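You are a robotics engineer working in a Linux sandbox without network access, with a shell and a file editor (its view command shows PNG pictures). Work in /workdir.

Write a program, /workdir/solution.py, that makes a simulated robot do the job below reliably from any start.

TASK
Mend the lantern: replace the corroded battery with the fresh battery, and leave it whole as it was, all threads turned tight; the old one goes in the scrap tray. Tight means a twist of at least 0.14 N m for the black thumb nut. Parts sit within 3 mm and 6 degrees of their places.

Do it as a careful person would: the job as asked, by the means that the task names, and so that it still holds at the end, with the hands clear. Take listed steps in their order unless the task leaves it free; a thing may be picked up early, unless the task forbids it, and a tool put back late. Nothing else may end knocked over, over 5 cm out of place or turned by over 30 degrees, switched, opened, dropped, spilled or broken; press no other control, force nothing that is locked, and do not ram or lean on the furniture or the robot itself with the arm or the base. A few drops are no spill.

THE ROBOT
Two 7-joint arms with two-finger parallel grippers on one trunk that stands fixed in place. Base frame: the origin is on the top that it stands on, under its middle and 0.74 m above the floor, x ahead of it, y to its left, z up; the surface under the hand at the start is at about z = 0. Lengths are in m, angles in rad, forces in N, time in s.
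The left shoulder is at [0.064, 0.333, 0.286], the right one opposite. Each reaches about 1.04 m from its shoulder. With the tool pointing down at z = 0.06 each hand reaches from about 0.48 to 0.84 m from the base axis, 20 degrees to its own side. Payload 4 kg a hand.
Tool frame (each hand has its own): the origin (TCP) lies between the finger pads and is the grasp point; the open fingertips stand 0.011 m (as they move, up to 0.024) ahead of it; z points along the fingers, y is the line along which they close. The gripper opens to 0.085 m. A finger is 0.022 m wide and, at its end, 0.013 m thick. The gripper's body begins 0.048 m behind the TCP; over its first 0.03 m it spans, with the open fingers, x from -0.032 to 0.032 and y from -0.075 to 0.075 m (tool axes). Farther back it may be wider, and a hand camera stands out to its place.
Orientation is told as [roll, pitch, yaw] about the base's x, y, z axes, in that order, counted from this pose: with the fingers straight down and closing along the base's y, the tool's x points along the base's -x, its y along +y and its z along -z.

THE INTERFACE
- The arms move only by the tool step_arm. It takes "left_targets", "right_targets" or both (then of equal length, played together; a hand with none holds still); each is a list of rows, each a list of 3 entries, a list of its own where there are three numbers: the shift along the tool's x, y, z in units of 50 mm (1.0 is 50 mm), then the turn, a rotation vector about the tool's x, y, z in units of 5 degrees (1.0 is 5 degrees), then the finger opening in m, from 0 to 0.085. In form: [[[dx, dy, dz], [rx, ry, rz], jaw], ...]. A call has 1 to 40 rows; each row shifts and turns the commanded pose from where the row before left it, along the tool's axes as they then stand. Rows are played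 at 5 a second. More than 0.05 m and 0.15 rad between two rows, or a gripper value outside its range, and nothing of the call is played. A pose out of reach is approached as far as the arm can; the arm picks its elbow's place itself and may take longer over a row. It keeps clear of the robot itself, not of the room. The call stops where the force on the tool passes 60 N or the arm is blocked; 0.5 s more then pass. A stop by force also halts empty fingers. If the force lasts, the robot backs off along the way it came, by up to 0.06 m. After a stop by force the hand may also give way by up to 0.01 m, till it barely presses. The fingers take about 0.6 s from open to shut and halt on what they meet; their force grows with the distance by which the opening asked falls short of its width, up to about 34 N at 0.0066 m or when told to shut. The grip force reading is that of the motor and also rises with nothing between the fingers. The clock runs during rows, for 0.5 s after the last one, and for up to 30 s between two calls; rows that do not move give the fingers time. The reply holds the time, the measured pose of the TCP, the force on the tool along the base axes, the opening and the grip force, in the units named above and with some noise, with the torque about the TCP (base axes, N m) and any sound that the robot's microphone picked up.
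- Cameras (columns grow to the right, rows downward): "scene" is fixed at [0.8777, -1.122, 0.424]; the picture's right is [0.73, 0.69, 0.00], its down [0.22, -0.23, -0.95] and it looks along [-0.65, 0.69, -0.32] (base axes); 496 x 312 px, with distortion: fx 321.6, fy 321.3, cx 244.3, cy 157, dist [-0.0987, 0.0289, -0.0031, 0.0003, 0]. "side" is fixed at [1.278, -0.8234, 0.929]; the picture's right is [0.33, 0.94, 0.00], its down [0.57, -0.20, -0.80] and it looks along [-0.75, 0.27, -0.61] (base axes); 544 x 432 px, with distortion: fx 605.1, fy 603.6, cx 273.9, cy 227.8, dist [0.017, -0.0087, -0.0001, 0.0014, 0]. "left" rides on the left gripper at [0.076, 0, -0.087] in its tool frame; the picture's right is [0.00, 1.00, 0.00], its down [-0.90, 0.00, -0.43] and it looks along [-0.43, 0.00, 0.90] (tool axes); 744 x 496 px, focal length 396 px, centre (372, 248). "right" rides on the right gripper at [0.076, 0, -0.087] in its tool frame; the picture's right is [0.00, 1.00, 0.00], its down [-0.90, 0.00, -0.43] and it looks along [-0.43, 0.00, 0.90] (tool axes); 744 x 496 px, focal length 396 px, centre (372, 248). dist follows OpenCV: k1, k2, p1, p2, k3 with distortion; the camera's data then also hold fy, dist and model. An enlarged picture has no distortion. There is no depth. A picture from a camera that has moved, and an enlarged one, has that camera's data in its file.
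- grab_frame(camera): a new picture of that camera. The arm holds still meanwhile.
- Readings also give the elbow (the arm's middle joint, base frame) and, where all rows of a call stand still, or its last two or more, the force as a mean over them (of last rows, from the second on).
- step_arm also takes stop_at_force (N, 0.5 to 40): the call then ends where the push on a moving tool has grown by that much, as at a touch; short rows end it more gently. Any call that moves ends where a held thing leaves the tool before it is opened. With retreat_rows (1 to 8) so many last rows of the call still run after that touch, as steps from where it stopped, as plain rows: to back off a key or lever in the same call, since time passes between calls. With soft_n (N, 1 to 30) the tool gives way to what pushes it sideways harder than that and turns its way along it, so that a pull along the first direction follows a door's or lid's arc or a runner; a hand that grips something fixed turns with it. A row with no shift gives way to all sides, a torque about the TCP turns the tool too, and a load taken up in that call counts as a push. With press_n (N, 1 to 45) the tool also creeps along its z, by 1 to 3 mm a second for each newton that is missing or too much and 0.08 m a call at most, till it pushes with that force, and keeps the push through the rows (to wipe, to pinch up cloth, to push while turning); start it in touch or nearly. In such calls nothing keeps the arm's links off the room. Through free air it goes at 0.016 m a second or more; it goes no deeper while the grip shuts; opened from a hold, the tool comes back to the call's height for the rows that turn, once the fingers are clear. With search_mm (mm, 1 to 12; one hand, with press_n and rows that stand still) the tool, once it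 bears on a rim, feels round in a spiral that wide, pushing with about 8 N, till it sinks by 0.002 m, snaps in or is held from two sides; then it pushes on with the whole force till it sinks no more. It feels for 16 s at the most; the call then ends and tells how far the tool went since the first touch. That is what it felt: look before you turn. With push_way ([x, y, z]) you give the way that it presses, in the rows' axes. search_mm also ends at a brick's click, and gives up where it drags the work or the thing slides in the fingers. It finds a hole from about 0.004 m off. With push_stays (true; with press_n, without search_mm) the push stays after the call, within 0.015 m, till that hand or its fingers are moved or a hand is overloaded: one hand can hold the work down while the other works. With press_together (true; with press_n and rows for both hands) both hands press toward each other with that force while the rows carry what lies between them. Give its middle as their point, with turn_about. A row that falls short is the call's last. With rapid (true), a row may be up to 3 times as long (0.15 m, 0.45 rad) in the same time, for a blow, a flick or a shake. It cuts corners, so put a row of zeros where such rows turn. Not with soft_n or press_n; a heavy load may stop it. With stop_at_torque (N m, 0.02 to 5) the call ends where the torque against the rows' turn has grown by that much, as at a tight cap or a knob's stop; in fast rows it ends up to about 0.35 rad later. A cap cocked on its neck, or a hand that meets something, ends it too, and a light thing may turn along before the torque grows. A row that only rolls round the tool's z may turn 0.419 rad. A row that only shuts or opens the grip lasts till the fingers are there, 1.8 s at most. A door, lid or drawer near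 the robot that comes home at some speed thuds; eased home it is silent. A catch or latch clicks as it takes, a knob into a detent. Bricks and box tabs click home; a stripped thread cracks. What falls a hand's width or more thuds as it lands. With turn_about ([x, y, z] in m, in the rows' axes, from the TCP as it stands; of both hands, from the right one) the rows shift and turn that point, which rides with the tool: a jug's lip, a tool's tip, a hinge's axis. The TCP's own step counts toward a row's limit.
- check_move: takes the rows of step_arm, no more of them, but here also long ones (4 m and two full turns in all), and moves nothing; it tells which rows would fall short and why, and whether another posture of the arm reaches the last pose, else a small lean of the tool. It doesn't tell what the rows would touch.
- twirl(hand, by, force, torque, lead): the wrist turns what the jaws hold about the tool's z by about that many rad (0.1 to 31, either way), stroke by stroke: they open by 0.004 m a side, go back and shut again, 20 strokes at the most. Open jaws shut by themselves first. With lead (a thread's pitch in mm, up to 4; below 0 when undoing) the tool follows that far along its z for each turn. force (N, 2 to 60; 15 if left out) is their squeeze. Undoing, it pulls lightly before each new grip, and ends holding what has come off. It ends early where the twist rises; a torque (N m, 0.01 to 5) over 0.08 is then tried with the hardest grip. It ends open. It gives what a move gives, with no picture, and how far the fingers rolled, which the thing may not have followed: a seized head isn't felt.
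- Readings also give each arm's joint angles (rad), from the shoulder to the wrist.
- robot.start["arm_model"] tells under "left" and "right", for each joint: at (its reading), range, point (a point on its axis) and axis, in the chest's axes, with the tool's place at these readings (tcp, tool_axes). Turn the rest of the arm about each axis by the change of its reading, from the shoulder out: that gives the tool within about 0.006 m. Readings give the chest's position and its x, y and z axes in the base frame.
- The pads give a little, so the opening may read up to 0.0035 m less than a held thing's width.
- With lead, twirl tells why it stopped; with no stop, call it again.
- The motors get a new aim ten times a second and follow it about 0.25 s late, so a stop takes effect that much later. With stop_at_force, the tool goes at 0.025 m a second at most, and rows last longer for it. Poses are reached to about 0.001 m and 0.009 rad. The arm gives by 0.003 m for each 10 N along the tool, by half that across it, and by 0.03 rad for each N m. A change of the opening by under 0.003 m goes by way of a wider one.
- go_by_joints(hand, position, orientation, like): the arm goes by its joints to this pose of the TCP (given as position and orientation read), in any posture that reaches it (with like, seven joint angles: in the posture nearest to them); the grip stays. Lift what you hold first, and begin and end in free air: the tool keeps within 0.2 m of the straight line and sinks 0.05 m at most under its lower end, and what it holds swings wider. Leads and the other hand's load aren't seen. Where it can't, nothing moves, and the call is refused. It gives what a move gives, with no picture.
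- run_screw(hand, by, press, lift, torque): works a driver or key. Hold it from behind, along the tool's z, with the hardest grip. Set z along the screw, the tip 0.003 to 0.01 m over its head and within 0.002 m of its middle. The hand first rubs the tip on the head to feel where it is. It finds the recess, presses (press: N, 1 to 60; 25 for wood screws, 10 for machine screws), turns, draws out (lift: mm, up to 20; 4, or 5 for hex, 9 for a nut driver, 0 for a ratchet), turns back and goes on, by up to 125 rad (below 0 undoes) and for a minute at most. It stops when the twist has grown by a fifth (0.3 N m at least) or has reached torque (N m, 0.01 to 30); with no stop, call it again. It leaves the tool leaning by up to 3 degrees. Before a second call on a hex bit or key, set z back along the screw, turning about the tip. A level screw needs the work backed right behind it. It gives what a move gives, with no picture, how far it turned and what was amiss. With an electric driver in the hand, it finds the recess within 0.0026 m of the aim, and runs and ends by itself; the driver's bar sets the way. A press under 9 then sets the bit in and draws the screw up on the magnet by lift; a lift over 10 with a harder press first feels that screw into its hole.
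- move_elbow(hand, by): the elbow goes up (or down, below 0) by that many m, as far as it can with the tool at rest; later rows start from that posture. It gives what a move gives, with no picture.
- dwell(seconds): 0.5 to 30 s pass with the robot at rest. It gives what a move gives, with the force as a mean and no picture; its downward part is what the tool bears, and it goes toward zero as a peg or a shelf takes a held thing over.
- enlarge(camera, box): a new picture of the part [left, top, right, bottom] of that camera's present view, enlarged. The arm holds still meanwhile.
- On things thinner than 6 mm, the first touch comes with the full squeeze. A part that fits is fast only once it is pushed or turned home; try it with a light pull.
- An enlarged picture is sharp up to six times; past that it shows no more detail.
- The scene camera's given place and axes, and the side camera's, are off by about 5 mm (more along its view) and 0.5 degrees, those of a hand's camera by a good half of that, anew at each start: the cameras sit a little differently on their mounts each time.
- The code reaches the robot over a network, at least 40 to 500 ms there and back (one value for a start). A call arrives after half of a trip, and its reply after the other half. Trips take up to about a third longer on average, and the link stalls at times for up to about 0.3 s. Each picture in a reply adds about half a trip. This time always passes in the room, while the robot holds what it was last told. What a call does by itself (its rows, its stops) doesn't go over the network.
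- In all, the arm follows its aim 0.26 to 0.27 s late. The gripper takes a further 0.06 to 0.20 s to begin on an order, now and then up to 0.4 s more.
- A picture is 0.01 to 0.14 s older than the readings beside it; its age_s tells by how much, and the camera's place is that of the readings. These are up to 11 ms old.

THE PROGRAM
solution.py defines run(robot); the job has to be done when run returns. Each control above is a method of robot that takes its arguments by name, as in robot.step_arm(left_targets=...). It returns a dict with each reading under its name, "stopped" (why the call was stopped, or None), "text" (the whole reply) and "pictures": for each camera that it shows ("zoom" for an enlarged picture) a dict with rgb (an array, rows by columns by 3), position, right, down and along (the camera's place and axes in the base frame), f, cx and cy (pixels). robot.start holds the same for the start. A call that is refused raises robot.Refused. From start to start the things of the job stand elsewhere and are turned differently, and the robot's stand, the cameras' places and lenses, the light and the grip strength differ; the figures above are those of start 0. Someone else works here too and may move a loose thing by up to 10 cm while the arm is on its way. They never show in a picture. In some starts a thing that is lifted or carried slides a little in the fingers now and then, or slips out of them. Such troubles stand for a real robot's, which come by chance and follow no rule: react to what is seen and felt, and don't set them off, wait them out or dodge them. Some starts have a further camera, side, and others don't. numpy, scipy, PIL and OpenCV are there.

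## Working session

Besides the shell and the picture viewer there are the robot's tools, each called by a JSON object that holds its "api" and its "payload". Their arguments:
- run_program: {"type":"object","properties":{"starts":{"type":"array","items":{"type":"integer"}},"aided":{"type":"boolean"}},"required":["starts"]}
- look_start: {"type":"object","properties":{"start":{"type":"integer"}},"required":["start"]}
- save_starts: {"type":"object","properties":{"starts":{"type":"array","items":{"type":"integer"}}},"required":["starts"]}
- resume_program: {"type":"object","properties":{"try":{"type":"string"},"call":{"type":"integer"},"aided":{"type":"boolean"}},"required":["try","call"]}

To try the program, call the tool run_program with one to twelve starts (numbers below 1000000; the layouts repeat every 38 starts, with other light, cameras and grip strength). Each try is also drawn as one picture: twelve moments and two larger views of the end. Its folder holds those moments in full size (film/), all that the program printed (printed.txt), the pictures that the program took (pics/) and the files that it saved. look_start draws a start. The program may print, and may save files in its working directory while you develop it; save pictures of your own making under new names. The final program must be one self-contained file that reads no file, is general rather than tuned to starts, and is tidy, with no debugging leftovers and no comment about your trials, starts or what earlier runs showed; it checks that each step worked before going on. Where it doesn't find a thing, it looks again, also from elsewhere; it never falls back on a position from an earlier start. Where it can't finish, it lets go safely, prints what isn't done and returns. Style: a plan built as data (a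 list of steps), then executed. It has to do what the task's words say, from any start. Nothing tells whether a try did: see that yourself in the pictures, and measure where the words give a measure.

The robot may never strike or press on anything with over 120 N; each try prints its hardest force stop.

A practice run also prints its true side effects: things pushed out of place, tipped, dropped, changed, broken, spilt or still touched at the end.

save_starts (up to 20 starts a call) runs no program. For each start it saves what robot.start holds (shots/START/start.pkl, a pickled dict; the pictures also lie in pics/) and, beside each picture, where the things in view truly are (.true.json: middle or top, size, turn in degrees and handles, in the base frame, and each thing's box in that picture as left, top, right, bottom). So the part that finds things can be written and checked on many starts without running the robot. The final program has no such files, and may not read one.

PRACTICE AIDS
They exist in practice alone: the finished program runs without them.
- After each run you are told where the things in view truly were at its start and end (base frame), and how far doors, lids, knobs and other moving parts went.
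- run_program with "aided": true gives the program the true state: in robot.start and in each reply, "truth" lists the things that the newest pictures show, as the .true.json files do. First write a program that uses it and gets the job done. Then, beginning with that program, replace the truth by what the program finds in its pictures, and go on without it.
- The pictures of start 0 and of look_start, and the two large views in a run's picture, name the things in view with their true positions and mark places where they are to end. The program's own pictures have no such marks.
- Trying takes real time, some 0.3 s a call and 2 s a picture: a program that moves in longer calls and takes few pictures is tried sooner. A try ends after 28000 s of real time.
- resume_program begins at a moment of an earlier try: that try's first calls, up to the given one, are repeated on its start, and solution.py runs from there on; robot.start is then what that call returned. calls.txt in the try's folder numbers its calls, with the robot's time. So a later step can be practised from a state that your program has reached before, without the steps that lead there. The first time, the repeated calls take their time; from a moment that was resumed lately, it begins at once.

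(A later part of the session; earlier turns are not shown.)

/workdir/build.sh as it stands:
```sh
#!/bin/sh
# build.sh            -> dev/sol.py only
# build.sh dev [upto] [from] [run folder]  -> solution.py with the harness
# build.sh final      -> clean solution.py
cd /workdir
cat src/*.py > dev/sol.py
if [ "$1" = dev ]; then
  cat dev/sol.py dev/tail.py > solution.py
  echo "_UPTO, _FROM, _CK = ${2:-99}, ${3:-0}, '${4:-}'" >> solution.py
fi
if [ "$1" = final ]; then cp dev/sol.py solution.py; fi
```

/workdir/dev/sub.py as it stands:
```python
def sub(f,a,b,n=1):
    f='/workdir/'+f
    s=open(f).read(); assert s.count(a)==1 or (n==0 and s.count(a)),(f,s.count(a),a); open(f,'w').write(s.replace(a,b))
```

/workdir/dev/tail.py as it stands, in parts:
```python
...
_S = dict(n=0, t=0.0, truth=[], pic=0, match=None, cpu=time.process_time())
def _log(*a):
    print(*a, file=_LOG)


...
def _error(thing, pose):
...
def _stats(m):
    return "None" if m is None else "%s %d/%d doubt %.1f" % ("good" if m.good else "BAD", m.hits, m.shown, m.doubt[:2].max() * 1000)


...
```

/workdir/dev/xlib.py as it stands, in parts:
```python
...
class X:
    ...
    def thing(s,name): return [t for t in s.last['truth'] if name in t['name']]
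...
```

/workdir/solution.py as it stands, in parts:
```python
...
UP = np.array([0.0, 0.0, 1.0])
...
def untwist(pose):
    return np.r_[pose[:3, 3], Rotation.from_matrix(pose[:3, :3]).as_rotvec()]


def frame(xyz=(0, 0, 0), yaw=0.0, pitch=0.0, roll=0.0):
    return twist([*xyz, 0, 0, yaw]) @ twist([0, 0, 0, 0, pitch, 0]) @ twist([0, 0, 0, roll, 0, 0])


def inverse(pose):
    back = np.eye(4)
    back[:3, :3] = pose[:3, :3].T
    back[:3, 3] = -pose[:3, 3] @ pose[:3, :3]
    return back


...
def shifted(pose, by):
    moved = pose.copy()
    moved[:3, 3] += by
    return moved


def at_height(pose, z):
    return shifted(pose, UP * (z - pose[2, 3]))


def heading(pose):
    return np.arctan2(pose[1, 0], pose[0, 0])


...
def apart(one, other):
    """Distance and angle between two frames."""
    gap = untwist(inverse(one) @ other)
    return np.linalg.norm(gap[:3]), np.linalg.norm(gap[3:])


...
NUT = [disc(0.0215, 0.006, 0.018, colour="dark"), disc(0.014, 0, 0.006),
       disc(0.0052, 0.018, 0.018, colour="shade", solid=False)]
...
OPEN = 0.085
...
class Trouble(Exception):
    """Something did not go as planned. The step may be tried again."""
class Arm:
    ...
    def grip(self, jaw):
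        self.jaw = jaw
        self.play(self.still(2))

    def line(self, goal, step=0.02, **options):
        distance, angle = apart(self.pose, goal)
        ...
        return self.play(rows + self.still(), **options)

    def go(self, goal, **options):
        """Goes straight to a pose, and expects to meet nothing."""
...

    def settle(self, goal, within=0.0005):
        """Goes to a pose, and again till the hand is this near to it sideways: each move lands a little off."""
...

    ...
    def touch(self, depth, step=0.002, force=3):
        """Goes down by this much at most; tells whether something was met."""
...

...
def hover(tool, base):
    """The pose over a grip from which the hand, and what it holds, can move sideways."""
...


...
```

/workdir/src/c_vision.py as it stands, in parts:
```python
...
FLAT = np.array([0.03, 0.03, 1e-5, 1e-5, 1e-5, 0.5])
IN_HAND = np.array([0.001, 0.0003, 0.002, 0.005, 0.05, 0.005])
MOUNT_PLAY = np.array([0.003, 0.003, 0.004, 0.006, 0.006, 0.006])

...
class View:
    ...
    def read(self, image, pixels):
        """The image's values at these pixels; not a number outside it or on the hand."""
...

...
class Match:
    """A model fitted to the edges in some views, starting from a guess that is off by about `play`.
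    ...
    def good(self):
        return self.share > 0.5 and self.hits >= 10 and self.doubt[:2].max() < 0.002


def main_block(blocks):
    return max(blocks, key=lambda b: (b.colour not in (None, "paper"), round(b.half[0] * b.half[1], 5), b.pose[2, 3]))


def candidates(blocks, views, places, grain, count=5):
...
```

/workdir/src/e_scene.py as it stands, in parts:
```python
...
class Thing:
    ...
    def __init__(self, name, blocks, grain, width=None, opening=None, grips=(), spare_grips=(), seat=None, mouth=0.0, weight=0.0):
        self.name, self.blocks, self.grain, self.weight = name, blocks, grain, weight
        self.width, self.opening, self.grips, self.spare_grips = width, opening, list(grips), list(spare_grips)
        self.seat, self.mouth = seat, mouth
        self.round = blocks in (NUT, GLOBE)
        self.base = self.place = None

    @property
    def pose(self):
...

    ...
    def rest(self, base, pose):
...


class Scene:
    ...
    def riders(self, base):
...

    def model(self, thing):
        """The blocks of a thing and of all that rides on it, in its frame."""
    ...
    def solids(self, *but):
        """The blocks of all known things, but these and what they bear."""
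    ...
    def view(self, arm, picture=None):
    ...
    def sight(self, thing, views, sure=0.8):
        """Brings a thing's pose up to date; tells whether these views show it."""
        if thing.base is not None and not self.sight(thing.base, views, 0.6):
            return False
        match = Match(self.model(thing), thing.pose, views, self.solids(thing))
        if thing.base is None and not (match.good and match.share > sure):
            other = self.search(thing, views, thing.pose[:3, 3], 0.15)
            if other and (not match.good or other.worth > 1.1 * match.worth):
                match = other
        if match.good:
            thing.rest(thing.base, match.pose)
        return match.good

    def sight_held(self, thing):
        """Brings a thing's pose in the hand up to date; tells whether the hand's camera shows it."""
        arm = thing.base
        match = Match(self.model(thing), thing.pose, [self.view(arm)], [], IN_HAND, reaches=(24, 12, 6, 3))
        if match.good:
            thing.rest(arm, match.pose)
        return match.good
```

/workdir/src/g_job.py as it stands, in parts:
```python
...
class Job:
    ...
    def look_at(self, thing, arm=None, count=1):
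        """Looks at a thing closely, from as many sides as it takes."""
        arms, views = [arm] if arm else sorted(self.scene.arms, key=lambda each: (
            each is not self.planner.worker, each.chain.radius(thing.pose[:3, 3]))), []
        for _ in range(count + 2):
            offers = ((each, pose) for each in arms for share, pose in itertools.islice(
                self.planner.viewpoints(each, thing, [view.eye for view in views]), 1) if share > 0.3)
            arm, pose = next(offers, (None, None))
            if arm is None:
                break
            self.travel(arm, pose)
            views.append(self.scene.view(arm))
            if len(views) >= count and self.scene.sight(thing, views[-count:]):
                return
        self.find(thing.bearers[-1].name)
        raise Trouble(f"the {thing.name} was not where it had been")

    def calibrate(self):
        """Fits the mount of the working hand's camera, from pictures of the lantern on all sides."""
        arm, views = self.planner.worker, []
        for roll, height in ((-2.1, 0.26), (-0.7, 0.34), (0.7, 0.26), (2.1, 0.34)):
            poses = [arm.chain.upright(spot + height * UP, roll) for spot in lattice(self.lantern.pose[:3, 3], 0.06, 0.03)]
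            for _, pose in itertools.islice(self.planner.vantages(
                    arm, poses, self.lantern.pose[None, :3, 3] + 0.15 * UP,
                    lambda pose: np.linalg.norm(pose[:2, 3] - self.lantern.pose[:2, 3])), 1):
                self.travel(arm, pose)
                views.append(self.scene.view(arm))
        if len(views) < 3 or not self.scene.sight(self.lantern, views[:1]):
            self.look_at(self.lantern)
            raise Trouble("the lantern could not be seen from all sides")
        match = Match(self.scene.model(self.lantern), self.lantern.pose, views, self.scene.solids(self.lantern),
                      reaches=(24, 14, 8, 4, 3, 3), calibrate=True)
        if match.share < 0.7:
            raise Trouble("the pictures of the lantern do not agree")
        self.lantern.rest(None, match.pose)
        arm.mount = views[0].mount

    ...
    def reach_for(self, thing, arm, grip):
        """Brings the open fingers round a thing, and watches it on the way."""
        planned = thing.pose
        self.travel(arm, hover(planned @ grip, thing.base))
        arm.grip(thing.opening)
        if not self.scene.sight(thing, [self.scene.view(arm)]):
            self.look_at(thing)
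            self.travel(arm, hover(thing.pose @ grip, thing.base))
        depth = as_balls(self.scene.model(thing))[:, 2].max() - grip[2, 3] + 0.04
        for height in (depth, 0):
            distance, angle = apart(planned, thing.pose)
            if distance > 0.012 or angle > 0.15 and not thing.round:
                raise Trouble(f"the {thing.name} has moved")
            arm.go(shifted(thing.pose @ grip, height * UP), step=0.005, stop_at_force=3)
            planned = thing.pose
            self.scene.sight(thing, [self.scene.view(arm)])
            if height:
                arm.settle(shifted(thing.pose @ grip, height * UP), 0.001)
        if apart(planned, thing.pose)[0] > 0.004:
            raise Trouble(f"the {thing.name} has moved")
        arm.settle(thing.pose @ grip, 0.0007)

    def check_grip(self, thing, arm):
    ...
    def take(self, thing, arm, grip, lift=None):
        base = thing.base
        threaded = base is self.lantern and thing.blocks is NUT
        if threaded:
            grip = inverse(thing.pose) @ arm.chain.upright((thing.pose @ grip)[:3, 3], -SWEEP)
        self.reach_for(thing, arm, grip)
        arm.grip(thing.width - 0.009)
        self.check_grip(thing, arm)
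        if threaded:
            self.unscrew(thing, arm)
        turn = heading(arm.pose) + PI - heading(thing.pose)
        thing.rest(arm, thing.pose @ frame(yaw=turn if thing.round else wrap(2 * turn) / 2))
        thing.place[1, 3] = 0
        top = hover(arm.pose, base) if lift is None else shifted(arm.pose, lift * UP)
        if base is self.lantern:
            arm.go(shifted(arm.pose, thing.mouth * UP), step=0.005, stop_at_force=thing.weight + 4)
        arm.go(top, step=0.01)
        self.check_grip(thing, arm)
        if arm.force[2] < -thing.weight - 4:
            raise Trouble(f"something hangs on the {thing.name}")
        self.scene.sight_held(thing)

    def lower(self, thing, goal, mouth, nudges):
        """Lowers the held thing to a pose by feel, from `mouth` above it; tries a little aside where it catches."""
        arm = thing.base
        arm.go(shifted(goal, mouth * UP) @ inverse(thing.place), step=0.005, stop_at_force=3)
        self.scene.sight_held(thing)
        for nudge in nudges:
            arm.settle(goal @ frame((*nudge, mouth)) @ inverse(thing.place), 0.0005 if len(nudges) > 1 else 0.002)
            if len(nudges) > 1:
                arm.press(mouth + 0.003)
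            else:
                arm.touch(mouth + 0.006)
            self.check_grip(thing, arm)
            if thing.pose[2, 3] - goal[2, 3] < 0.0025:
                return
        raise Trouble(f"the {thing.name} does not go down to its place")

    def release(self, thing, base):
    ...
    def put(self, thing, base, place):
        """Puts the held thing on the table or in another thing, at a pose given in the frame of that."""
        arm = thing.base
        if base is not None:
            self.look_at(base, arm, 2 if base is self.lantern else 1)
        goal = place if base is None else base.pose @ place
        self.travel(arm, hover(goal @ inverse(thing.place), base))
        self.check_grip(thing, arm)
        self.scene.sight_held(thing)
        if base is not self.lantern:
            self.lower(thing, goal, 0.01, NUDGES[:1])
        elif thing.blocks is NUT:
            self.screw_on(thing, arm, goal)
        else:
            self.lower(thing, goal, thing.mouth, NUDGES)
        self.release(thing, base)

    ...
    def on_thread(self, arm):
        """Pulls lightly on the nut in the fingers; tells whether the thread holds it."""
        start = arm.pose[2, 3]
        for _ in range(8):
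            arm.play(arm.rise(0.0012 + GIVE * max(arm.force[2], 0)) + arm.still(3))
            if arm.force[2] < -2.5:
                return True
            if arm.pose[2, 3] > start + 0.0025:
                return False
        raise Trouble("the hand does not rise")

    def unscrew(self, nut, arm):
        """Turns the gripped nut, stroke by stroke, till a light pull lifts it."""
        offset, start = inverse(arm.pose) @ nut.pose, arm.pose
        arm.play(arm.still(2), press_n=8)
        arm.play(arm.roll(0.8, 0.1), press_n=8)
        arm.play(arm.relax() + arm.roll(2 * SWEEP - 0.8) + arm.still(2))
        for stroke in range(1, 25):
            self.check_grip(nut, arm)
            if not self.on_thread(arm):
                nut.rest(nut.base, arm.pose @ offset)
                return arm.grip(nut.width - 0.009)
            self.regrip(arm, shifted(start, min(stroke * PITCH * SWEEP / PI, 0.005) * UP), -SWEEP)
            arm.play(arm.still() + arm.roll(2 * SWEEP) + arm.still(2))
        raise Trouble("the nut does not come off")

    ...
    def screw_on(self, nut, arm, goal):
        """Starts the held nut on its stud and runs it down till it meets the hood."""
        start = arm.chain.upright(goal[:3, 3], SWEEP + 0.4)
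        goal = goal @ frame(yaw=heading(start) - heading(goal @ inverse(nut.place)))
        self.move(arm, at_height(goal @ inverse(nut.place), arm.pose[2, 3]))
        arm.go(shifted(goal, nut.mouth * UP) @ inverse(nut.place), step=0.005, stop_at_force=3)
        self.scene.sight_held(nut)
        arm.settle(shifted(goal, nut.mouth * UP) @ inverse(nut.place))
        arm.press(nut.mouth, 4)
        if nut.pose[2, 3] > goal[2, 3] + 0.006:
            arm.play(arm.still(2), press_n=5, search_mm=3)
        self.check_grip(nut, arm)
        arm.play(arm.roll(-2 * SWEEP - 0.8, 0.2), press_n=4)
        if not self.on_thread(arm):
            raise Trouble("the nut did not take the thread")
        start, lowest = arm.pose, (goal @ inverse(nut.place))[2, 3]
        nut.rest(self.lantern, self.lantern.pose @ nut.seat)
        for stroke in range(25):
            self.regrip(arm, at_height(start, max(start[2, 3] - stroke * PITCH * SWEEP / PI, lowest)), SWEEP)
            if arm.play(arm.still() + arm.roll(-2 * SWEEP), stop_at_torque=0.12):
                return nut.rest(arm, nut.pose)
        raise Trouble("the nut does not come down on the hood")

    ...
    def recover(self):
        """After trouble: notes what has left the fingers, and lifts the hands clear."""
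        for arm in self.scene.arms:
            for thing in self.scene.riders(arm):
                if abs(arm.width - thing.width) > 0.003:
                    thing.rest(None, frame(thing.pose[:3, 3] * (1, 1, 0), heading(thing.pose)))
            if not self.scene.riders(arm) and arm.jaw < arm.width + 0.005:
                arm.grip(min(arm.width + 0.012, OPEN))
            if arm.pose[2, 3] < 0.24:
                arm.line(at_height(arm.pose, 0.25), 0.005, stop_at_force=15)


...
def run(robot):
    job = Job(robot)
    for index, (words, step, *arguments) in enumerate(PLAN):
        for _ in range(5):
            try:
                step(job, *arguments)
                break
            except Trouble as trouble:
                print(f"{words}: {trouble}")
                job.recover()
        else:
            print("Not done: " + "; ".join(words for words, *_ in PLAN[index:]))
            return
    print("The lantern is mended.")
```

```bash
cd /workdir; cat dev/tail.py dev/fake.py lg.sh dev/mkworld.py dev/rv.py dev/vt.py
```

```text
# ================================================================ development harness
import json, os, pickle, sys, time, traceback
cv2.setNumThreads(1)
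_LOG = open("log.txt", "a", buffering=1)
_JS = open("log.jsonl", "a", buffering=1)
_TRUE = {"lantern": "red lantern body", "tray": "scrap tray", "leaflet": "leaflet", "fresh battery": "fresh battery",
         "corroded battery": "corroded battery", "bar": "yellow hold-down bar", "deck": "white lamp deck",
         "globe": "clear lantern globe", "hood": "red lantern hood", "first nut": "black thumb nut", "second nut": "black thumb nut"}
_S = dict(n=0, t=0.0, truth=[], pic=0, match=None, cpu=time.process_time())


def _log(*a):
    print(*a, file=_LOG)


def _where():
    return ">".join(f.name for f in traceback.extract_stack()[:-2] if f.filename == __file__ and not f.name.startswith("_")
                    and f.name not in ("run", "play", "line", "f", "<module>"))[-70:]


class _Rec:
    def __init__(s, r):
        s._r, s.start, s.Refused = r, r.start, r.Refused
        _S["truth"] = r.start.get("truth", [])

    def __getattr__(s, n):
        def f(**k):
            t0, cpu = time.time(), time.process_time() - _S["cpu"]
            _S["n"] += 1
            try:
                r = getattr(s._r, n)(**k)
            except s.Refused as e:
                _log("%4d REFUSED %s %s %s" % (_S["n"], n, _where(), str(e)[:200]))
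                raise
            finally:
                _S["cpu"] = time.process_time()
            _S["t"] = r.get("time", _S["t"])
            if r.get("pictures") and "truth" in r:
                _S["truth"] = r["truth"]
            side = k.get("hand") or k.get("camera") or ("left" if "left_targets" in k else "right")
            text = "%4d t%.0f %s %s %s" % (_S["n"], _S["t"], n[:5], side[0], _where())
            if n == "grab_frame":
                _S["pic"] += 1
                text += " pic%d" % _S["pic"]
            else:
                text += " (%.4f %.4f %.4f) y%.2f w%.4f F(%.1f %.1f %.1f)" % (
                    *r[side + "_position"], r[side + "_orientation"][2], r[side + "_grip_width"],
                    *r.get(side + "_mean force", r[side + "_contact_force"]))
                if r.get("stopped"):
                    text += " STOP " + str(r["stopped"])[:110]
                extra = [l for l in r["text"].splitlines() if not l.startswith(("left", "right", "time", "chest", "truth"))]
                if extra and not r.get("stopped"):
                    text += " | " + " ".join(extra)[:200]
            _log(text + (" cpu%.1f" % cpu if cpu > 1 else ""))
            _JS.write(json.dumps(dict(n=_S["n"], call=n, args=k, real=time.time() - t0, where=_where(),
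                                      reply={a: b for a, b in r.items() if a != "pictures"}),
                                 default=lambda o: np.asarray(o).tolist()) + "\n")
            return r
        return f


def _error(thing, pose):
    ts = [t for t in _S["truth"] if t["name"] == _TRUE[thing.name] and "foot_top_z" in t]
    if not ts or pose is None:
        return "(%.4f %.4f %.4f) %.1f" % (*pose[:3, 3], np.degrees(heading(pose))) if pose is not None else "None"
    t = min(ts, key=lambda t: np.linalg.norm(t["centre"][:2] - pose[:2, 3]))
    if thing.name == "leaflet":
        pose = pose @ frame((-0.137, 0.0735, 0))
    off = (pose[:3, 3] - [*t["centre"][:2], t["foot_top_z"][0]]) * 1000
    if thing.name == "bar":
        pose = pose @ frame(yaw=PI / 2)
    turn = (np.degrees(heading(pose)) - t["yaw"] + 90) % 180 - 90
    flip = abs(wrap(heading(pose) - np.radians(t["yaw"]))) > PI / 2
    return "ERR(%.1f %.1f %.1f) %.1f%s tilt %s/%.1f" % (*off, 0 if thing.round else turn, "F" * int(flip), t["tilt"],
                                                         np.degrees(np.arccos(min(pose[2, 2], 1))))


def _stats(m):
    return "None" if m is None else "%s %d/%d doubt %.1f" % ("good" if m.good else "BAD", m.hits, m.shown, m.doubt[:2].max() * 1000)


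def _patch(cls, name, after):
    old = getattr(cls, name)

    def _new(*a, **k):
        r = old(*a, **k)
        after(r, *a, **k)
        return r
    setattr(cls, name, _new)


_patch(Match, "__init__", lambda r, m, *a, **k: _S.update(match=m) if sys._getframe(2).f_code.co_name.startswith("sight") else
       _log("       match", _stats(m), np.round(untwist(a[2][0].mount) * 1000, 1)) if sys._getframe(2).f_code.co_name in ("calibrate",) else None)
_patch(Scene, "sight", lambda r, s, t, *a, **k: _log("       sight", t.name, r, _stats(_S["match"]), _error(t, t.pose)))
_patch(Scene, "sight_held", lambda r, s, t, *a, **k: _log("       held", t.name, r, _stats(_S["match"]), _error(t, t.pose),
       "in hand", np.round(t.place[:3, 3] * 1000, 1) if t.held else ""))
_patch(Scene, "search", lambda r, s, t, *a, **k: _log("       search", t.name, _stats(r), _error(t, r.pose) if r else ""))


class _Pickler(pickle.Pickler):
    def persistent_id(s, o):
        if isinstance(o, _Rec):
            return "robot"
        for name in ("LANTERN", "HOOD", "DECK", "GLOBE", "NUT", "BAR", "FRESH", "CORRODED", "TRAY", "LEAFLET", "FLOOR", "UNEXPLORED"):
            if o is globals().get(name):
                return name
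        if isinstance(o, type) and globals().get(o.__name__) is o:
            return o.__name__
        if isinstance(o, np.ndarray) and o.dtype == np.uint8 and o.ndim == 3:
            return ("rgb", o.shape)


def _load(path, robot):
    class U(pickle.Unpickler):
        def persistent_load(s, name):
            return robot if name == "robot" else np.zeros(name[1], np.uint8) if isinstance(name, tuple) else globals()[name]
    return U(open(path, "rb")).load()


def _traced(index, words, step):
    def _step(job, *a):
        _log("==== %d %s (call %d)" % (index, words, _S["n"]))
        if not os.path.exists("ck%02d.pkl" % index):
            _Pickler(open("ck%02d.pkl" % index, "wb")).dump(job)
        try:
            step(job, *a)
        except Trouble as e:
            _log("!!!! TROUBLE", e, [(f.name, f.lineno) for f in traceback.extract_tb(sys.exc_info()[2])][1:])
            raise
        finally:
            _S["job"] = job
    return _step


_run = run


def run(robot):
    global PLAN, Job
    t0, robot = time.time(), _Rec(robot)
    PLAN = [(words, _traced(i, words, step), *a) for i, (words, step, *a) in enumerate(PLAN)][_FROM:_UPTO]
    if _CK:
        job = _load("/workdir/runs/%s/ck%02d.pkl" % (_CK, _FROM), robot)
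        reply = robot.dwell(seconds=0.5)
        for arm in job.scene.arms:
            arm.note(reply)
        real, Job = Job, lambda _: job
    try:
        _run(robot)
    except Exception:
        _log(traceback.format_exc())
        print(traceback.format_exc()[-900:])
    if "job" in _S:
        if _CK:
            Job = real
        _Pickler(open("ckend.pkl", "wb")).dump(_S["job"])
    print("sim %.0f real %.0f cpu %.0f calls %d pics %d" % (_S["t"], time.time() - t0, time.process_time(), _S["n"], _S["pic"]))
"""Kinematic stand-in for the robot: tests the planner alone, with true places instead of pictures."""
import sys,time,pickle,os,traceback
os.environ['OMP_NUM_THREADS']='1'; os.environ['OPENBLAS_NUM_THREADS']='1'
sys.path.insert(0,'/workdir/dev')
import sol,geo
from sol import *
cv2.setNumThreads(1)
NAMES={'lantern':'red lantern body','tray':'scrap tray','leaflet':'leaflet','fresh battery':'fresh battery'}
WORLD=pickle.load(open('/workdir/dev/world.pkl','rb')) if os.path.exists('/workdir/dev/world.pkl') else {}
class Fake:
    class Refused(Exception): pass
    def __init__(s,n): s.start=geo.load(n); s.t=0; s.pics=0; s.log=[]
    def grab_frame(s,camera): s.pics+=1; s.t+=1.4; return dict(pictures={camera:s.start['pictures'][camera]})
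def line(a,goal,step=0.02,**o):
    d=apart(a.pose,goal)[0]; a.robot.t+=0.9+(d/0.025 if 'stop_at_force' in o else d/step/5)
    q=a.chain.solve(goal)
    if q is None:
        print('   line: no IK',np.round(goal[:3,3],3),round(a.chain.span(goal),3)); return True
    a.pose,a.joints=goal,q; return False
def swing(a,pose,q):
    a.robot.t+=1+3*np.abs(q-a.joints).max(); a.pose,a.joints=pose,q; a.robot.log.append((a.side,q))
def grip(a,j):
    a.width=j+0.009 if j<a.jaw and j>0.004 and round(j+0.009,4) in(0.047,0.0215,0.0135,0.016,0.024,0.058) else j; a.jaw=j; a.robot.t+=1
Arm.line,Arm.swing,Arm.grip=line,swing,grip
_view=Scene.view
def view(s,arm,picture=None):
    v=_view(s,arm)
    if not hasattr(arm,'v0'): arm.v0=1
    v.given=arm.pose@arm.lens
    v2=View(dict(rgb=v.rgb,right=v.given[:3,0],down=v.given[:3,1],along=v.given[:3,2],position=v.given[:3,3],f=396,cx=372,cy=248),np.eye(4),[b.placed(arm.pose) for b in fingers(arm.width)],v.arms)
    arm.view=v2; return v2
Scene.view=view
class M: pass
def search(s,thing,views,middle,reach):
    P=s.truth.get(thing.name)
    if P is None: return None
    m=M(); m.pose=P; m.worth=views[0].shows(carry(P,thing.blocks[0].grid(0.03))).mean()
    s.vis.setdefault(thing.name,[]).append(round(m.worth,1))
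    return m if m.worth>0.5 else None
Scene.search=search
Scene.sight=lambda s,t,v:True
Scene.sight_held=lambda s,t:True
_ft=Scene.find_table
def ft(s,views):
    if s.table is None:
        if s.n in WORLD: s.table=WORLD[s.n]['table']
        else: _ft(s,views)
Scene.find_table=ft
Job.check_grip=lambda *a:None
Job.calibrate=lambda j:None
def fc(j):
    j.look_at(j.lantern,j.planner.worker)
Job.find_contacts=fc
def lower(j,thing,goal,mouth,nudges): thing.base.go(goal@inverse(thing.place),stop_at_force=3); j.robot.t+=5
Job.lower=lower
def unscrew(j,nut,arm): j.robot.t+=90; arm.go(arm.chain.upright(arm.pose[:3,3],SWEEP))
Job.unscrew=unscrew
def screw_on(j,nut,arm,goal): j.robot.t+=90; arm.go(goal@inverse(nut.place))
Job.screw_on=screw_on
def tighten(j,name):
    nut,arm=j.things[name],j.planner.worker
    j.reach_for(nut,arm,inverse(nut.pose)@arm.chain.upright(nut.pose[:3,3]+0.0295*UP,1.0)); arm.go(hover(arm.pose,j.lantern)); j.robot.t+=10
Job.tighten=tighten
_put=Job.put
def put(j,thing,base,place):
    arm=thing.base; _put(j,thing,base,place)
    if base is None: j.notes.append('%s>%s(%.2f,%.2f)'%(thing.name[:3],arm.side[0],*thing.pose[:2,3])); j.parked.append([b.placed(thing.pose) for b in thing.blocks])
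Job.put=put
def one(n,upto=99,shift=None,verbose=False):
    r=Fake(n); j=Job(r); T=geo.truth(n); s=j.scene; s.n=n; s.vis={}; j.notes=[]; j.parked=[]
    s.truth={k:frame((*T[v]['centre'][:2],0),np.radians(T[v]['yaw'])) for k,v in NAMES.items() if v in T}
    if 'leaflet' in s.truth: s.truth['leaflet']=s.truth['leaflet']@frame((0.137,-0.0735,0))
    if n in WORLD: s.truth.update({k:v for k,v in WORLD[n].items() if k!='table'})
    t0=time.time(); ok=True
    for words,step,*a in PLAN[:upto]:
        step=getattr(Job,step.__name__); t1=time.time()
        if shift is not None and 'fresh' in words: s.things['fresh battery'].place=shifted(s.things['fresh battery'].place,shift)
        for k in range(3):
            try: step(j,*a); break
            except Trouble as e: print('  ',n,words,':',e); j.recover()
        else: ok=False; break
        if 'room' in words: j.notes.append('W=%s d%.2f r%.2f'%(j.planner.worker.side[0],apart(j.origin,j.lantern.pose)[0],j.planner.worker.chain.radius(j.lantern.pose[:3,3]))); j.parked.append([b.placed(j.lantern.pose) for b in LANTERN])
        if verbose: print(words,'t=%.0f cpu %.1f'%(r.t,time.time()-t1))
    print(n,'OK' if ok else 'FAIL','t=%.0f pics %d cpu %.0f'%(r.t,r.pics,time.time()-t0),len(j.overviews)-4,' '.join(j.notes),s.vis if upto<3 else '',flush=True)
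    return j
def plot(j,res=0.0033,W=480,H=300):
    s=j.scene; im=np.full((H,W,3),40,np.uint8); Ti=inverse(s.table)
    def px(p): q=carry(Ti,p); return np.rint(np.stack([W/2+q[...,0]/res,H/2-20-q[...,1]/res],-1)).astype(np.int32)
    def poly(b,c,fill=True):
        h=cv2.convexHull(px(b.grid(0.01)))
        cv2.fillConvexPoly(im,h,c) if fill else cv2.polylines(im,[h],True,c,1)
    poly(TABLE[0].placed(s.table),(170,170,170))
    for a in s.arms:
        for r in(0.25,0.65): cv2.circle(im,tuple(px(a.chain.shoulder).tolist()),int(r/res),(120,120,120),1)
        poly(a.chain.column()[0],(255,255,255)); poly(a.solids(a.home)[3],(90,90,90),False)
    for b in POST[:2]: poly(b,(0,0,0))
    for k,c in(('leaflet',(200,230,230)),('tray',(255,80,0)),('fresh battery',(30,30,30)),('lantern',(0,0,220))):
        if k in s.truth:
            for b in s.things[k].blocks[:4 if k=='leaflet' else 2]: poly(b.placed(s.truth[k]),c)
    for P in j.parked: poly(max(P,key=lambda b:b.half[0]*b.half[1]),(0,120,0) if len(P)<8 else (0,0,255),False)
    cv2.putText(im,'%d %s'%(s.n,j.notes[0] if j.notes else ''),(3,H-8),0,0.5,(0,255,255),1)
    return im
def work(a):
    import signal
    def h(*a): raise TimeoutError
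    signal.signal(signal.SIGALRM,h); signal.alarm(120)
    try: return plot(one(*a))
    except Exception: print(a,'CRASH',[(f.name,f.lineno) for f in traceback.extract_tb(sys.exc_info()[2])][2:10],repr(sys.exc_info()[1]),flush=True); return np.zeros((300,480,3),np.uint8)
def many(ns,upto=99,shift=None):
    from multiprocessing import Pool
    with Pool(2) as p: ims=p.map(work,[(n,upto,shift) for n in ns],1)
    while len(ims)%4: ims.append(ims[0]*0)
    cv2.imwrite('/workdir/pics/t.png',np.vstack([np.hstack(ims[i:i+4]) for i in range(0,len(ims),4)]))
if __name__=='__main__':
    if len(sys.argv)>3: one(eval(sys.argv[1])[0],int(sys.argv[2]),verbose=True)
    else: many(eval(sys.argv[1]),int(sys.argv[2]) if len(sys.argv)>2 else 99)
#!/bin/sh
# lg.sh run start step [lines]
awk -v s="==== $3 " 'index($0,"====")==1{on=index($0,s)==1} on' runs/$1_start$2/log.txt | sed -E 's/[a-z_>]*>([a-z_]+>[a-z_]+) /\1 /; s/STOP stopped in row ([0-9]+) \([a-z]+ hand\): (.{30}).*/STOP r\1 \2/; s/step_ //; s/go_by/J/' | grep -v "grab_" | cut -c1-150 | head -${4:-70}
from rv import *
import sol,pickle
def loadck(path):
    class U(pickle.Unpickler):
        def persistent_load(s,name): return None if name=='robot' else np.zeros(name[1],np.uint8) if isinstance(name,tuple) else getattr(sol,name)
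        def find_class(s,m,n): return getattr(sol,n) if hasattr(sol,n) and 'numpy' not in m else super().find_class(m,n)
    return U(open(path,'rb')).load()
if __name__=='__main__':
    W=pickle.load(open('world.pkl','rb')) if os.path.exists('world.pkl') else {}
    NAMES={'lantern':'red lantern body','tray':'scrap tray','leaflet':'leaflet','fresh battery':'fresh battery'}
    for d in sorted(glob.glob('/workdir/runs/'+sys.argv[1]+'_start*')):
        n=int(d.split('start')[1]); f=d+'/ck02.pkl' if os.path.exists(d+'/ck02.pkl') else d+'/ckend.pkl'
        j=loadck(f); s=j.scene; T={}
        for c in calls(d)[::-1]:
            for t in c['reply'].get('truth',[]): T[t['name']]=t
        w={'table':s.table}; o=[]
        for k,v in NAMES.items():
            if not s.things[k].known: o.append(k+' MISSING'); continue
            P=s.things[k].pose; w[k]=P
            if v in T:
                Q=P@frame((-0.137,0.0735,0)) if k=='leaflet' else P
                o.append('%s %.0fmm %.1f'%(k[:4],np.linalg.norm(Q[:2,3]-T[v]['centre'][:2])*1000,(np.degrees(heading(P))-T[v]['yaw']+90)%180-90))
        if n<38: W[n]=w
        print(n,fmt(s.table),' | '.join(o))
    pickle.dump(W,open('world.pkl','wb'))
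"""Views from a run's folder."""
import sys,os
os.environ['OMP_NUM_THREADS']='1'; os.environ['OPENBLAS_NUM_THREADS']='1'
sys.path.insert(0,'/workdir/dev')
from vt import *
import json,glob,geo,time
from PIL import Image
def rundir(r,s): return '/workdir/runs/%03d_start%d'%(r,s)
def calls(d): return [json.loads(l) for l in open(d+'/log.jsonl')]
def pics(d):
    """list of (call record, picture dict, state) for each grab"""
    C=calls(d); F=sorted(f for f in glob.glob(d+'/pics/*.png') if not os.path.basename(f).startswith('000'))
    st=dict(geo.load(int(d.split('start')[1])%38)); out=[]; k=0
    for c in C:
        st.update(c['reply'])
        if c['call']=='grab_frame':
            p=json.load(open(F[k][:-3]+'json')); p={a:(np.array(b) if isinstance(b,list) else b) for a,b in p.items()}
            p['rgb']=np.array(Image.open(F[k]).convert('RGB')); k+=1
            out.append((c,p,dict(st)))
    return out
def view(x,mount=np.eye(4)):
    c,p,st=x; cam=c['args']['camera']
    if cam not in('left','right'): return View(p)
    return View(p,mount,[b.placed(toolpose(st,cam)) for b in fingers(st[cam+'_grip_width'])])
def true(x,name,k=0):
    t=[t for t in x[2]['truth'] if name in t['name'] and 'foot_top_z' in t]
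    if len(t)<=k: return None
    t=t[k]; return frame((*t['centre'][:2],t['foot_top_z'][0]),np.radians(t['yaw']))
def anytrue(P,name):
    return next((true(x,name) for x in P if true(x,name) is not None),None)
import sys; sys.path.insert(0,'/workdir/dev')
from sol import *
import pickle
def snap(run,tag):
    d=pickle.load(open(f'/workdir/runs/{run:03d}_start0/snap_{tag}.pkl','rb')); return d
def toolpose(st,h='right'):
    r,p,y=st[h+'_orientation']; return frame(st[h+'_position'],y,p,r)@DOWN
def mkview(d,mount=np.eye(4)):
    st=d['state']; T=toolpose(st,d['cam'])
    return View(d['pic'],mount,[b.placed(T) for b in fingers(st[d['cam']+'_grip_width'])])
def tp(d,name,k=0):
    t=[t for t in d['state']['truth'] if name in t['name']][k]
    return frame((*t['centre'][:2],t['foot_top_z'][0]),np.radians(t['yaw']))
def at(blocks,xyz): return [b.placed(frame(xyz)) for b in blocks]
def draw(view,blocks,cover=(),reach=4,scale=1,im=None):
    if im is None:
        im=view.rgb.copy(); im[view.blank]=im[view.blank]//2+np.array([0,40,60],np.uint8)
        im=cv2.resize(im,None,fx=scale,fy=scale,interpolation=cv2.INTER_CUBIC)
    for b in blocks:
        if not b.colour: continue
        p,off,pull=edges(view,b,list(blocks)+list(cover),reach)
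        for u,o in zip(view.project(p),off):
            c=(255,0,255) if not np.isfinite(o) else (0,255,0) if abs(o)<1.5 else (255,255,0)
            cv2.circle(im,tuple(np.rint((u+0.5)*scale-0.5).astype(int).tolist()),1 if scale==1 else 2,c,-1)
    return im
def show(ims,cols,w=620,f='/workdir/pics/t.png'):
    ims=[cv2.resize(i,(w,w*2//3),interpolation=cv2.INTER_AREA) for i in ims]
    while len(ims)%cols: ims.append(ims[0]*0)
    cv2.imwrite(f,np.vstack([np.hstack(ims[i:i+cols]) for i in range(0,len(ims),cols)])[...,::-1])
def fmt(P,ref=None):
    if ref is None: return '(%.4f %.4f %.4f) %.1f'%(*P[:3,3],np.degrees(heading(P)))
    e=untwist(inverse(ref)@P); return 'd(%.1f %.1f %.1f mm, %.1f %.1f %.1f deg)'%(*(e[:3]*1000),*np.degrees(e[3:]))
def sizes(view_list,blocks,cover=()):
    """mean outward offset (mm) per block and per side"""
    for i,b in enumerate(blocks):
        if not b.colour: continue
        R=[]
        for v in view_list:
            p,off,pull=edges(v,b,list(blocks)+list(cover),5)
            l=b.local(p); pl=pull@b.pose[:3,:3]
            for a,o,g in zip(l,off,pl):
                if np.isfinite(o): R.append((*a,o/np.linalg.norm(g[:2])*1000,*(g[:2]/np.linalg.norm(g[:2]))))
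        R=np.array(R)
        if not len(R): continue
        out=[]
        for nm,sel in(('+x',R[:,4]>0.95),('-x',R[:,4]<-0.95),('+y',R[:,5]>0.95),('-y',R[:,5]<-0.95),('diag',np.abs(R[:,4:]).max(1)<0.9)):
            for zz,s2 in(('T',R[:,2]>=0),('B',R[:,2]<0)):
                s=sel&s2
                if s.sum()>1: out.append('%s%s %.2f(%d)'%(nm,zz,np.median(R[s,3]),s.sum()))
        print('   block',i,b.colour,' '.join(out))
CLOSED=LANTERN+at(DECK,(0,0,0.068))+at(HOOD,(0,0,0.137))+at(NUT,(STUD,0,0.152))+at(NUT,(-STUD,0,0.152))
```

```bash
cd /workdir/dev; cat sub.py; cat > e1.py <<'EOF'
from sub import sub
sub('src/c_vision.py','''        return self.share > 0.5 and self.hits >= 10 and self.doubt[:2].max() < 0.002
''','''        return self.share > 0.5 and self.hits >= 10 and self.doubt[:2].max() < 0.002

    @property
    def absent(self):
        """The views show the place, but not the thing."""
        return self.shown >= 20 and self.share < 0.35
''')
sub('src/c_vision.py','''IN_HAND = np.array([0.001, 0.0003, 0.002, 0.005, 0.05, 0.005])
''','''IN_HAND = np.array([0.001, 0.0003, 0.003, 0.005, 0.05, 0.005])
ROUND_IN_HAND = np.array([0.0003, 0.0003, 0.003, 1e-4, 1e-4, 1e-4])
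''')
sub('src/e_scene.py','''        self.base = self.place = None
''','''        self.base = self.place = self.gripped = None
''')
sub('src/e_scene.py','''        """Brings a thing's pose up to date; tells whether these views show it."""
        if thing.base is not None and not self.sight(thing.base, views, 0.6):
            return False
''','''        """Brings a thing's pose up to date if these views show it; gives the match."""
        if thing.base is not None:
            match = self.sight(thing.base, views, 0.6)
            if not match.good:
                return match
''')
sub('src/e_scene.py','''            thing.rest(thing.base, match.pose)
        return match.good
''','''            thing.rest(thing.base, match.pose)
        return match

    def confirm(self, thing, view):
        """Makes sure that a thing stands where it was seen last, as far as this view tells."""
        match = Match(self.model(thing), thing.pose, [view], self.solids(thing))
        if match.absent or match.good and apart(match.pose, thing.pose)[0] > 0.004 + 2 * match.doubt[:2].max():
            raise Trouble(f"the {thing.name} has moved")
''')
sub('src/e_scene.py','''        match = Match(self.model(thing), thing.pose, [self.view(arm)], [], IN_HAND, reaches=(24, 12, 6, 3))
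''','''        match = Match(self.model(thing), arm.pose @ thing.gripped, [self.view(arm)], [],
                      ROUND_IN_HAND if thing.round else IN_HAND, reaches=(24, 12, 6, 3))
''')
g='src/g_job.py'
sub(g,"self.scene.sight(thing, views[-count:]):","self.scene.sight(thing, views[-count:]).good:")
sub(g,"not self.scene.sight(self.lantern, views[:1]):","not self.scene.sight(self.lantern, views[:1]).good:")
sub(g,"if not self.scene.sight(thing, [self.scene.view(arm)]):","if not self.scene.sight(thing, [self.scene.view(arm)]).good:")
sub(g,'''            arm.go(shifted(thing.pose @ grip, height * UP), step=0.005, stop_at_force=3)
            planned = thing.pose
            self.scene.sight(thing, [self.scene.view(arm)])
''','''            planned, goal = thing.pose, shifted(thing.pose @ grip, height * UP)
            arm.line(goal, 0.005, stop_at_force=3)
            if self.scene.sight(thing, [self.scene.view(arm)]).absent or apart(arm.pose, goal)[0] > 0.004:
                raise Trouble(f"the fingers do not get round the {thing.name}")
''')
sub(g,'''        thing.place[1, 3] = 0
        top = hover(arm.pose, base) if lift is None else shifted(arm.pose, lift * UP)
        if base is self.lantern:
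            arm.go(shifted(arm.pose, thing.mouth * UP), step=0.005, stop_at_force=thing.weight + 4)
        arm.go(top, step=0.01)
        self.check_grip(thing, arm)
        if arm.force[2] < -thing.weight - 4:
            raise Trouble(f"something hangs on the {thing.name}")
        self.scene.sight_held(thing)
''','''        thing.place[1, 3] = 0
        thing.gripped, start = thing.place, arm.pose
        if base is self.lantern:
            stuck = arm.line(shifted(start, thing.mouth * UP), 0.005, stop_at_force=thing.weight + 3)
            self.check_grip(thing, arm)
            if stuck:
                arm.touch(arm.pose[2, 3] - start[2, 3], force=thing.weight + 6)
                self.release(thing, base)
                raise Trouble(f"the {thing.name} sticks")
        arm.go(hover(start, base) if lift is None else shifted(start, lift * UP), step=0.01)
        self.check_grip(thing, arm)
        self.scene.sight_held(thing)
''')
sub(g,'''        self.scene.sight_held(thing)
        for nudge in nudges:
            arm.settle''','''        for nudge in nudges:
            self.scene.sight_held(thing)
            if len(nudges) > 1:
                self.scene.confirm(self.lantern, arm.view)
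            arm.settle''')
sub(g,'''            self.look_at(base, arm, 2 if base is self.lantern else 1)
''','''            self.look_at(base, arm, 2 if base is self.lantern and thing.blocks is not NUT else 1)
''')
sub(g,'''        self.scene.sight_held(thing)
        if base is not self.lantern:
''','''        self.scene.sight_held(thing)
        if base is not None:
            self.scene.confirm(base, arm.view)
        if base is not self.lantern:
''')
sub(g,"nut.rest(nut.base, arm.pose @ offset)","nut.rest(nut.base, at_height(nut.pose, (arm.pose @ offset)[2, 3]))")
sub(g,'''        self.scene.sight_held(nut)
        arm.settle(shifted(goal''','''        self.scene.sight_held(nut)
        self.scene.sight(self.lantern, [arm.view])
        goal = frame((self.lantern.pose @ nut.seat)[:3, 3], heading(goal))
        arm.settle(shifted(goal''')
sub(g,'''            if not self.scene.riders(arm) and arm.jaw < arm.width + 0.005:
                arm.grip(min(arm.width + 0.012, OPEN))
            if arm.pose[2, 3] < 0.24:
                arm.line(at_height(arm.pose, 0.25), 0.005, stop_at_force=15)
''','''            load = self.scene.riders(arm)
            if not load and arm.jaw < arm.width - 0.002:
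                arm.grip(min(arm.width + 0.008, OPEN))
            if self.lantern in load:
                arm.touch(self.lantern.pose[2, 3] + 0.006)
                self.release(self.lantern, None)
            elif arm.pose[2, 3] < 0.24:
                arm.line(at_height(arm.pose, 0.25), 0.005, stop_at_force=5 + sum(thing.weight for thing in load))
''')
sub(g,"for _ in range(5):\n            try:","for _ in range(8):\n            try:")
sub('dev/tail.py','''_log("       sight", t.name, r, _stats(_S["match"]), _error(t, t.pose)))''','''_log("       sight", t.name, _stats(r), _error(t, t.pose)))''')
sub('dev/tail.py','''if sys._getframe(2).f_code.co_name.startswith("sight") else
''','''if sys._getframe(2).f_code.co_name.startswith("sight") else
       _log("       confirm", _stats(m), np.round(untwist(inverse(a[1]) @ m.pose) * 1000, 1)) if sys._getframe(2).f_code.co_name == "confirm" else
''')
EOF
python e1.py; cd ..; ./build.sh dev; python -c "import ast;ast.parse(open('solution.py').read())"; tail -2 solution.py
```

```text
def sub(f,a,b,n=1):
    f='/workdir/'+f
    s=open(f).read(); assert s.count(a)==1 or (n==0 and s.count(a)),(f,s.count(a),a); open(f,'w').write(s.replace(a,b))
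    print("sim %.0f real %.0f cpu %.0f calls %d pics %d" % (_S["t"], time.time() - t0, time.process_time(), _S["n"], _S["pic"]))
_UPTO, _FROM, _CK = 99, 0, ''
```

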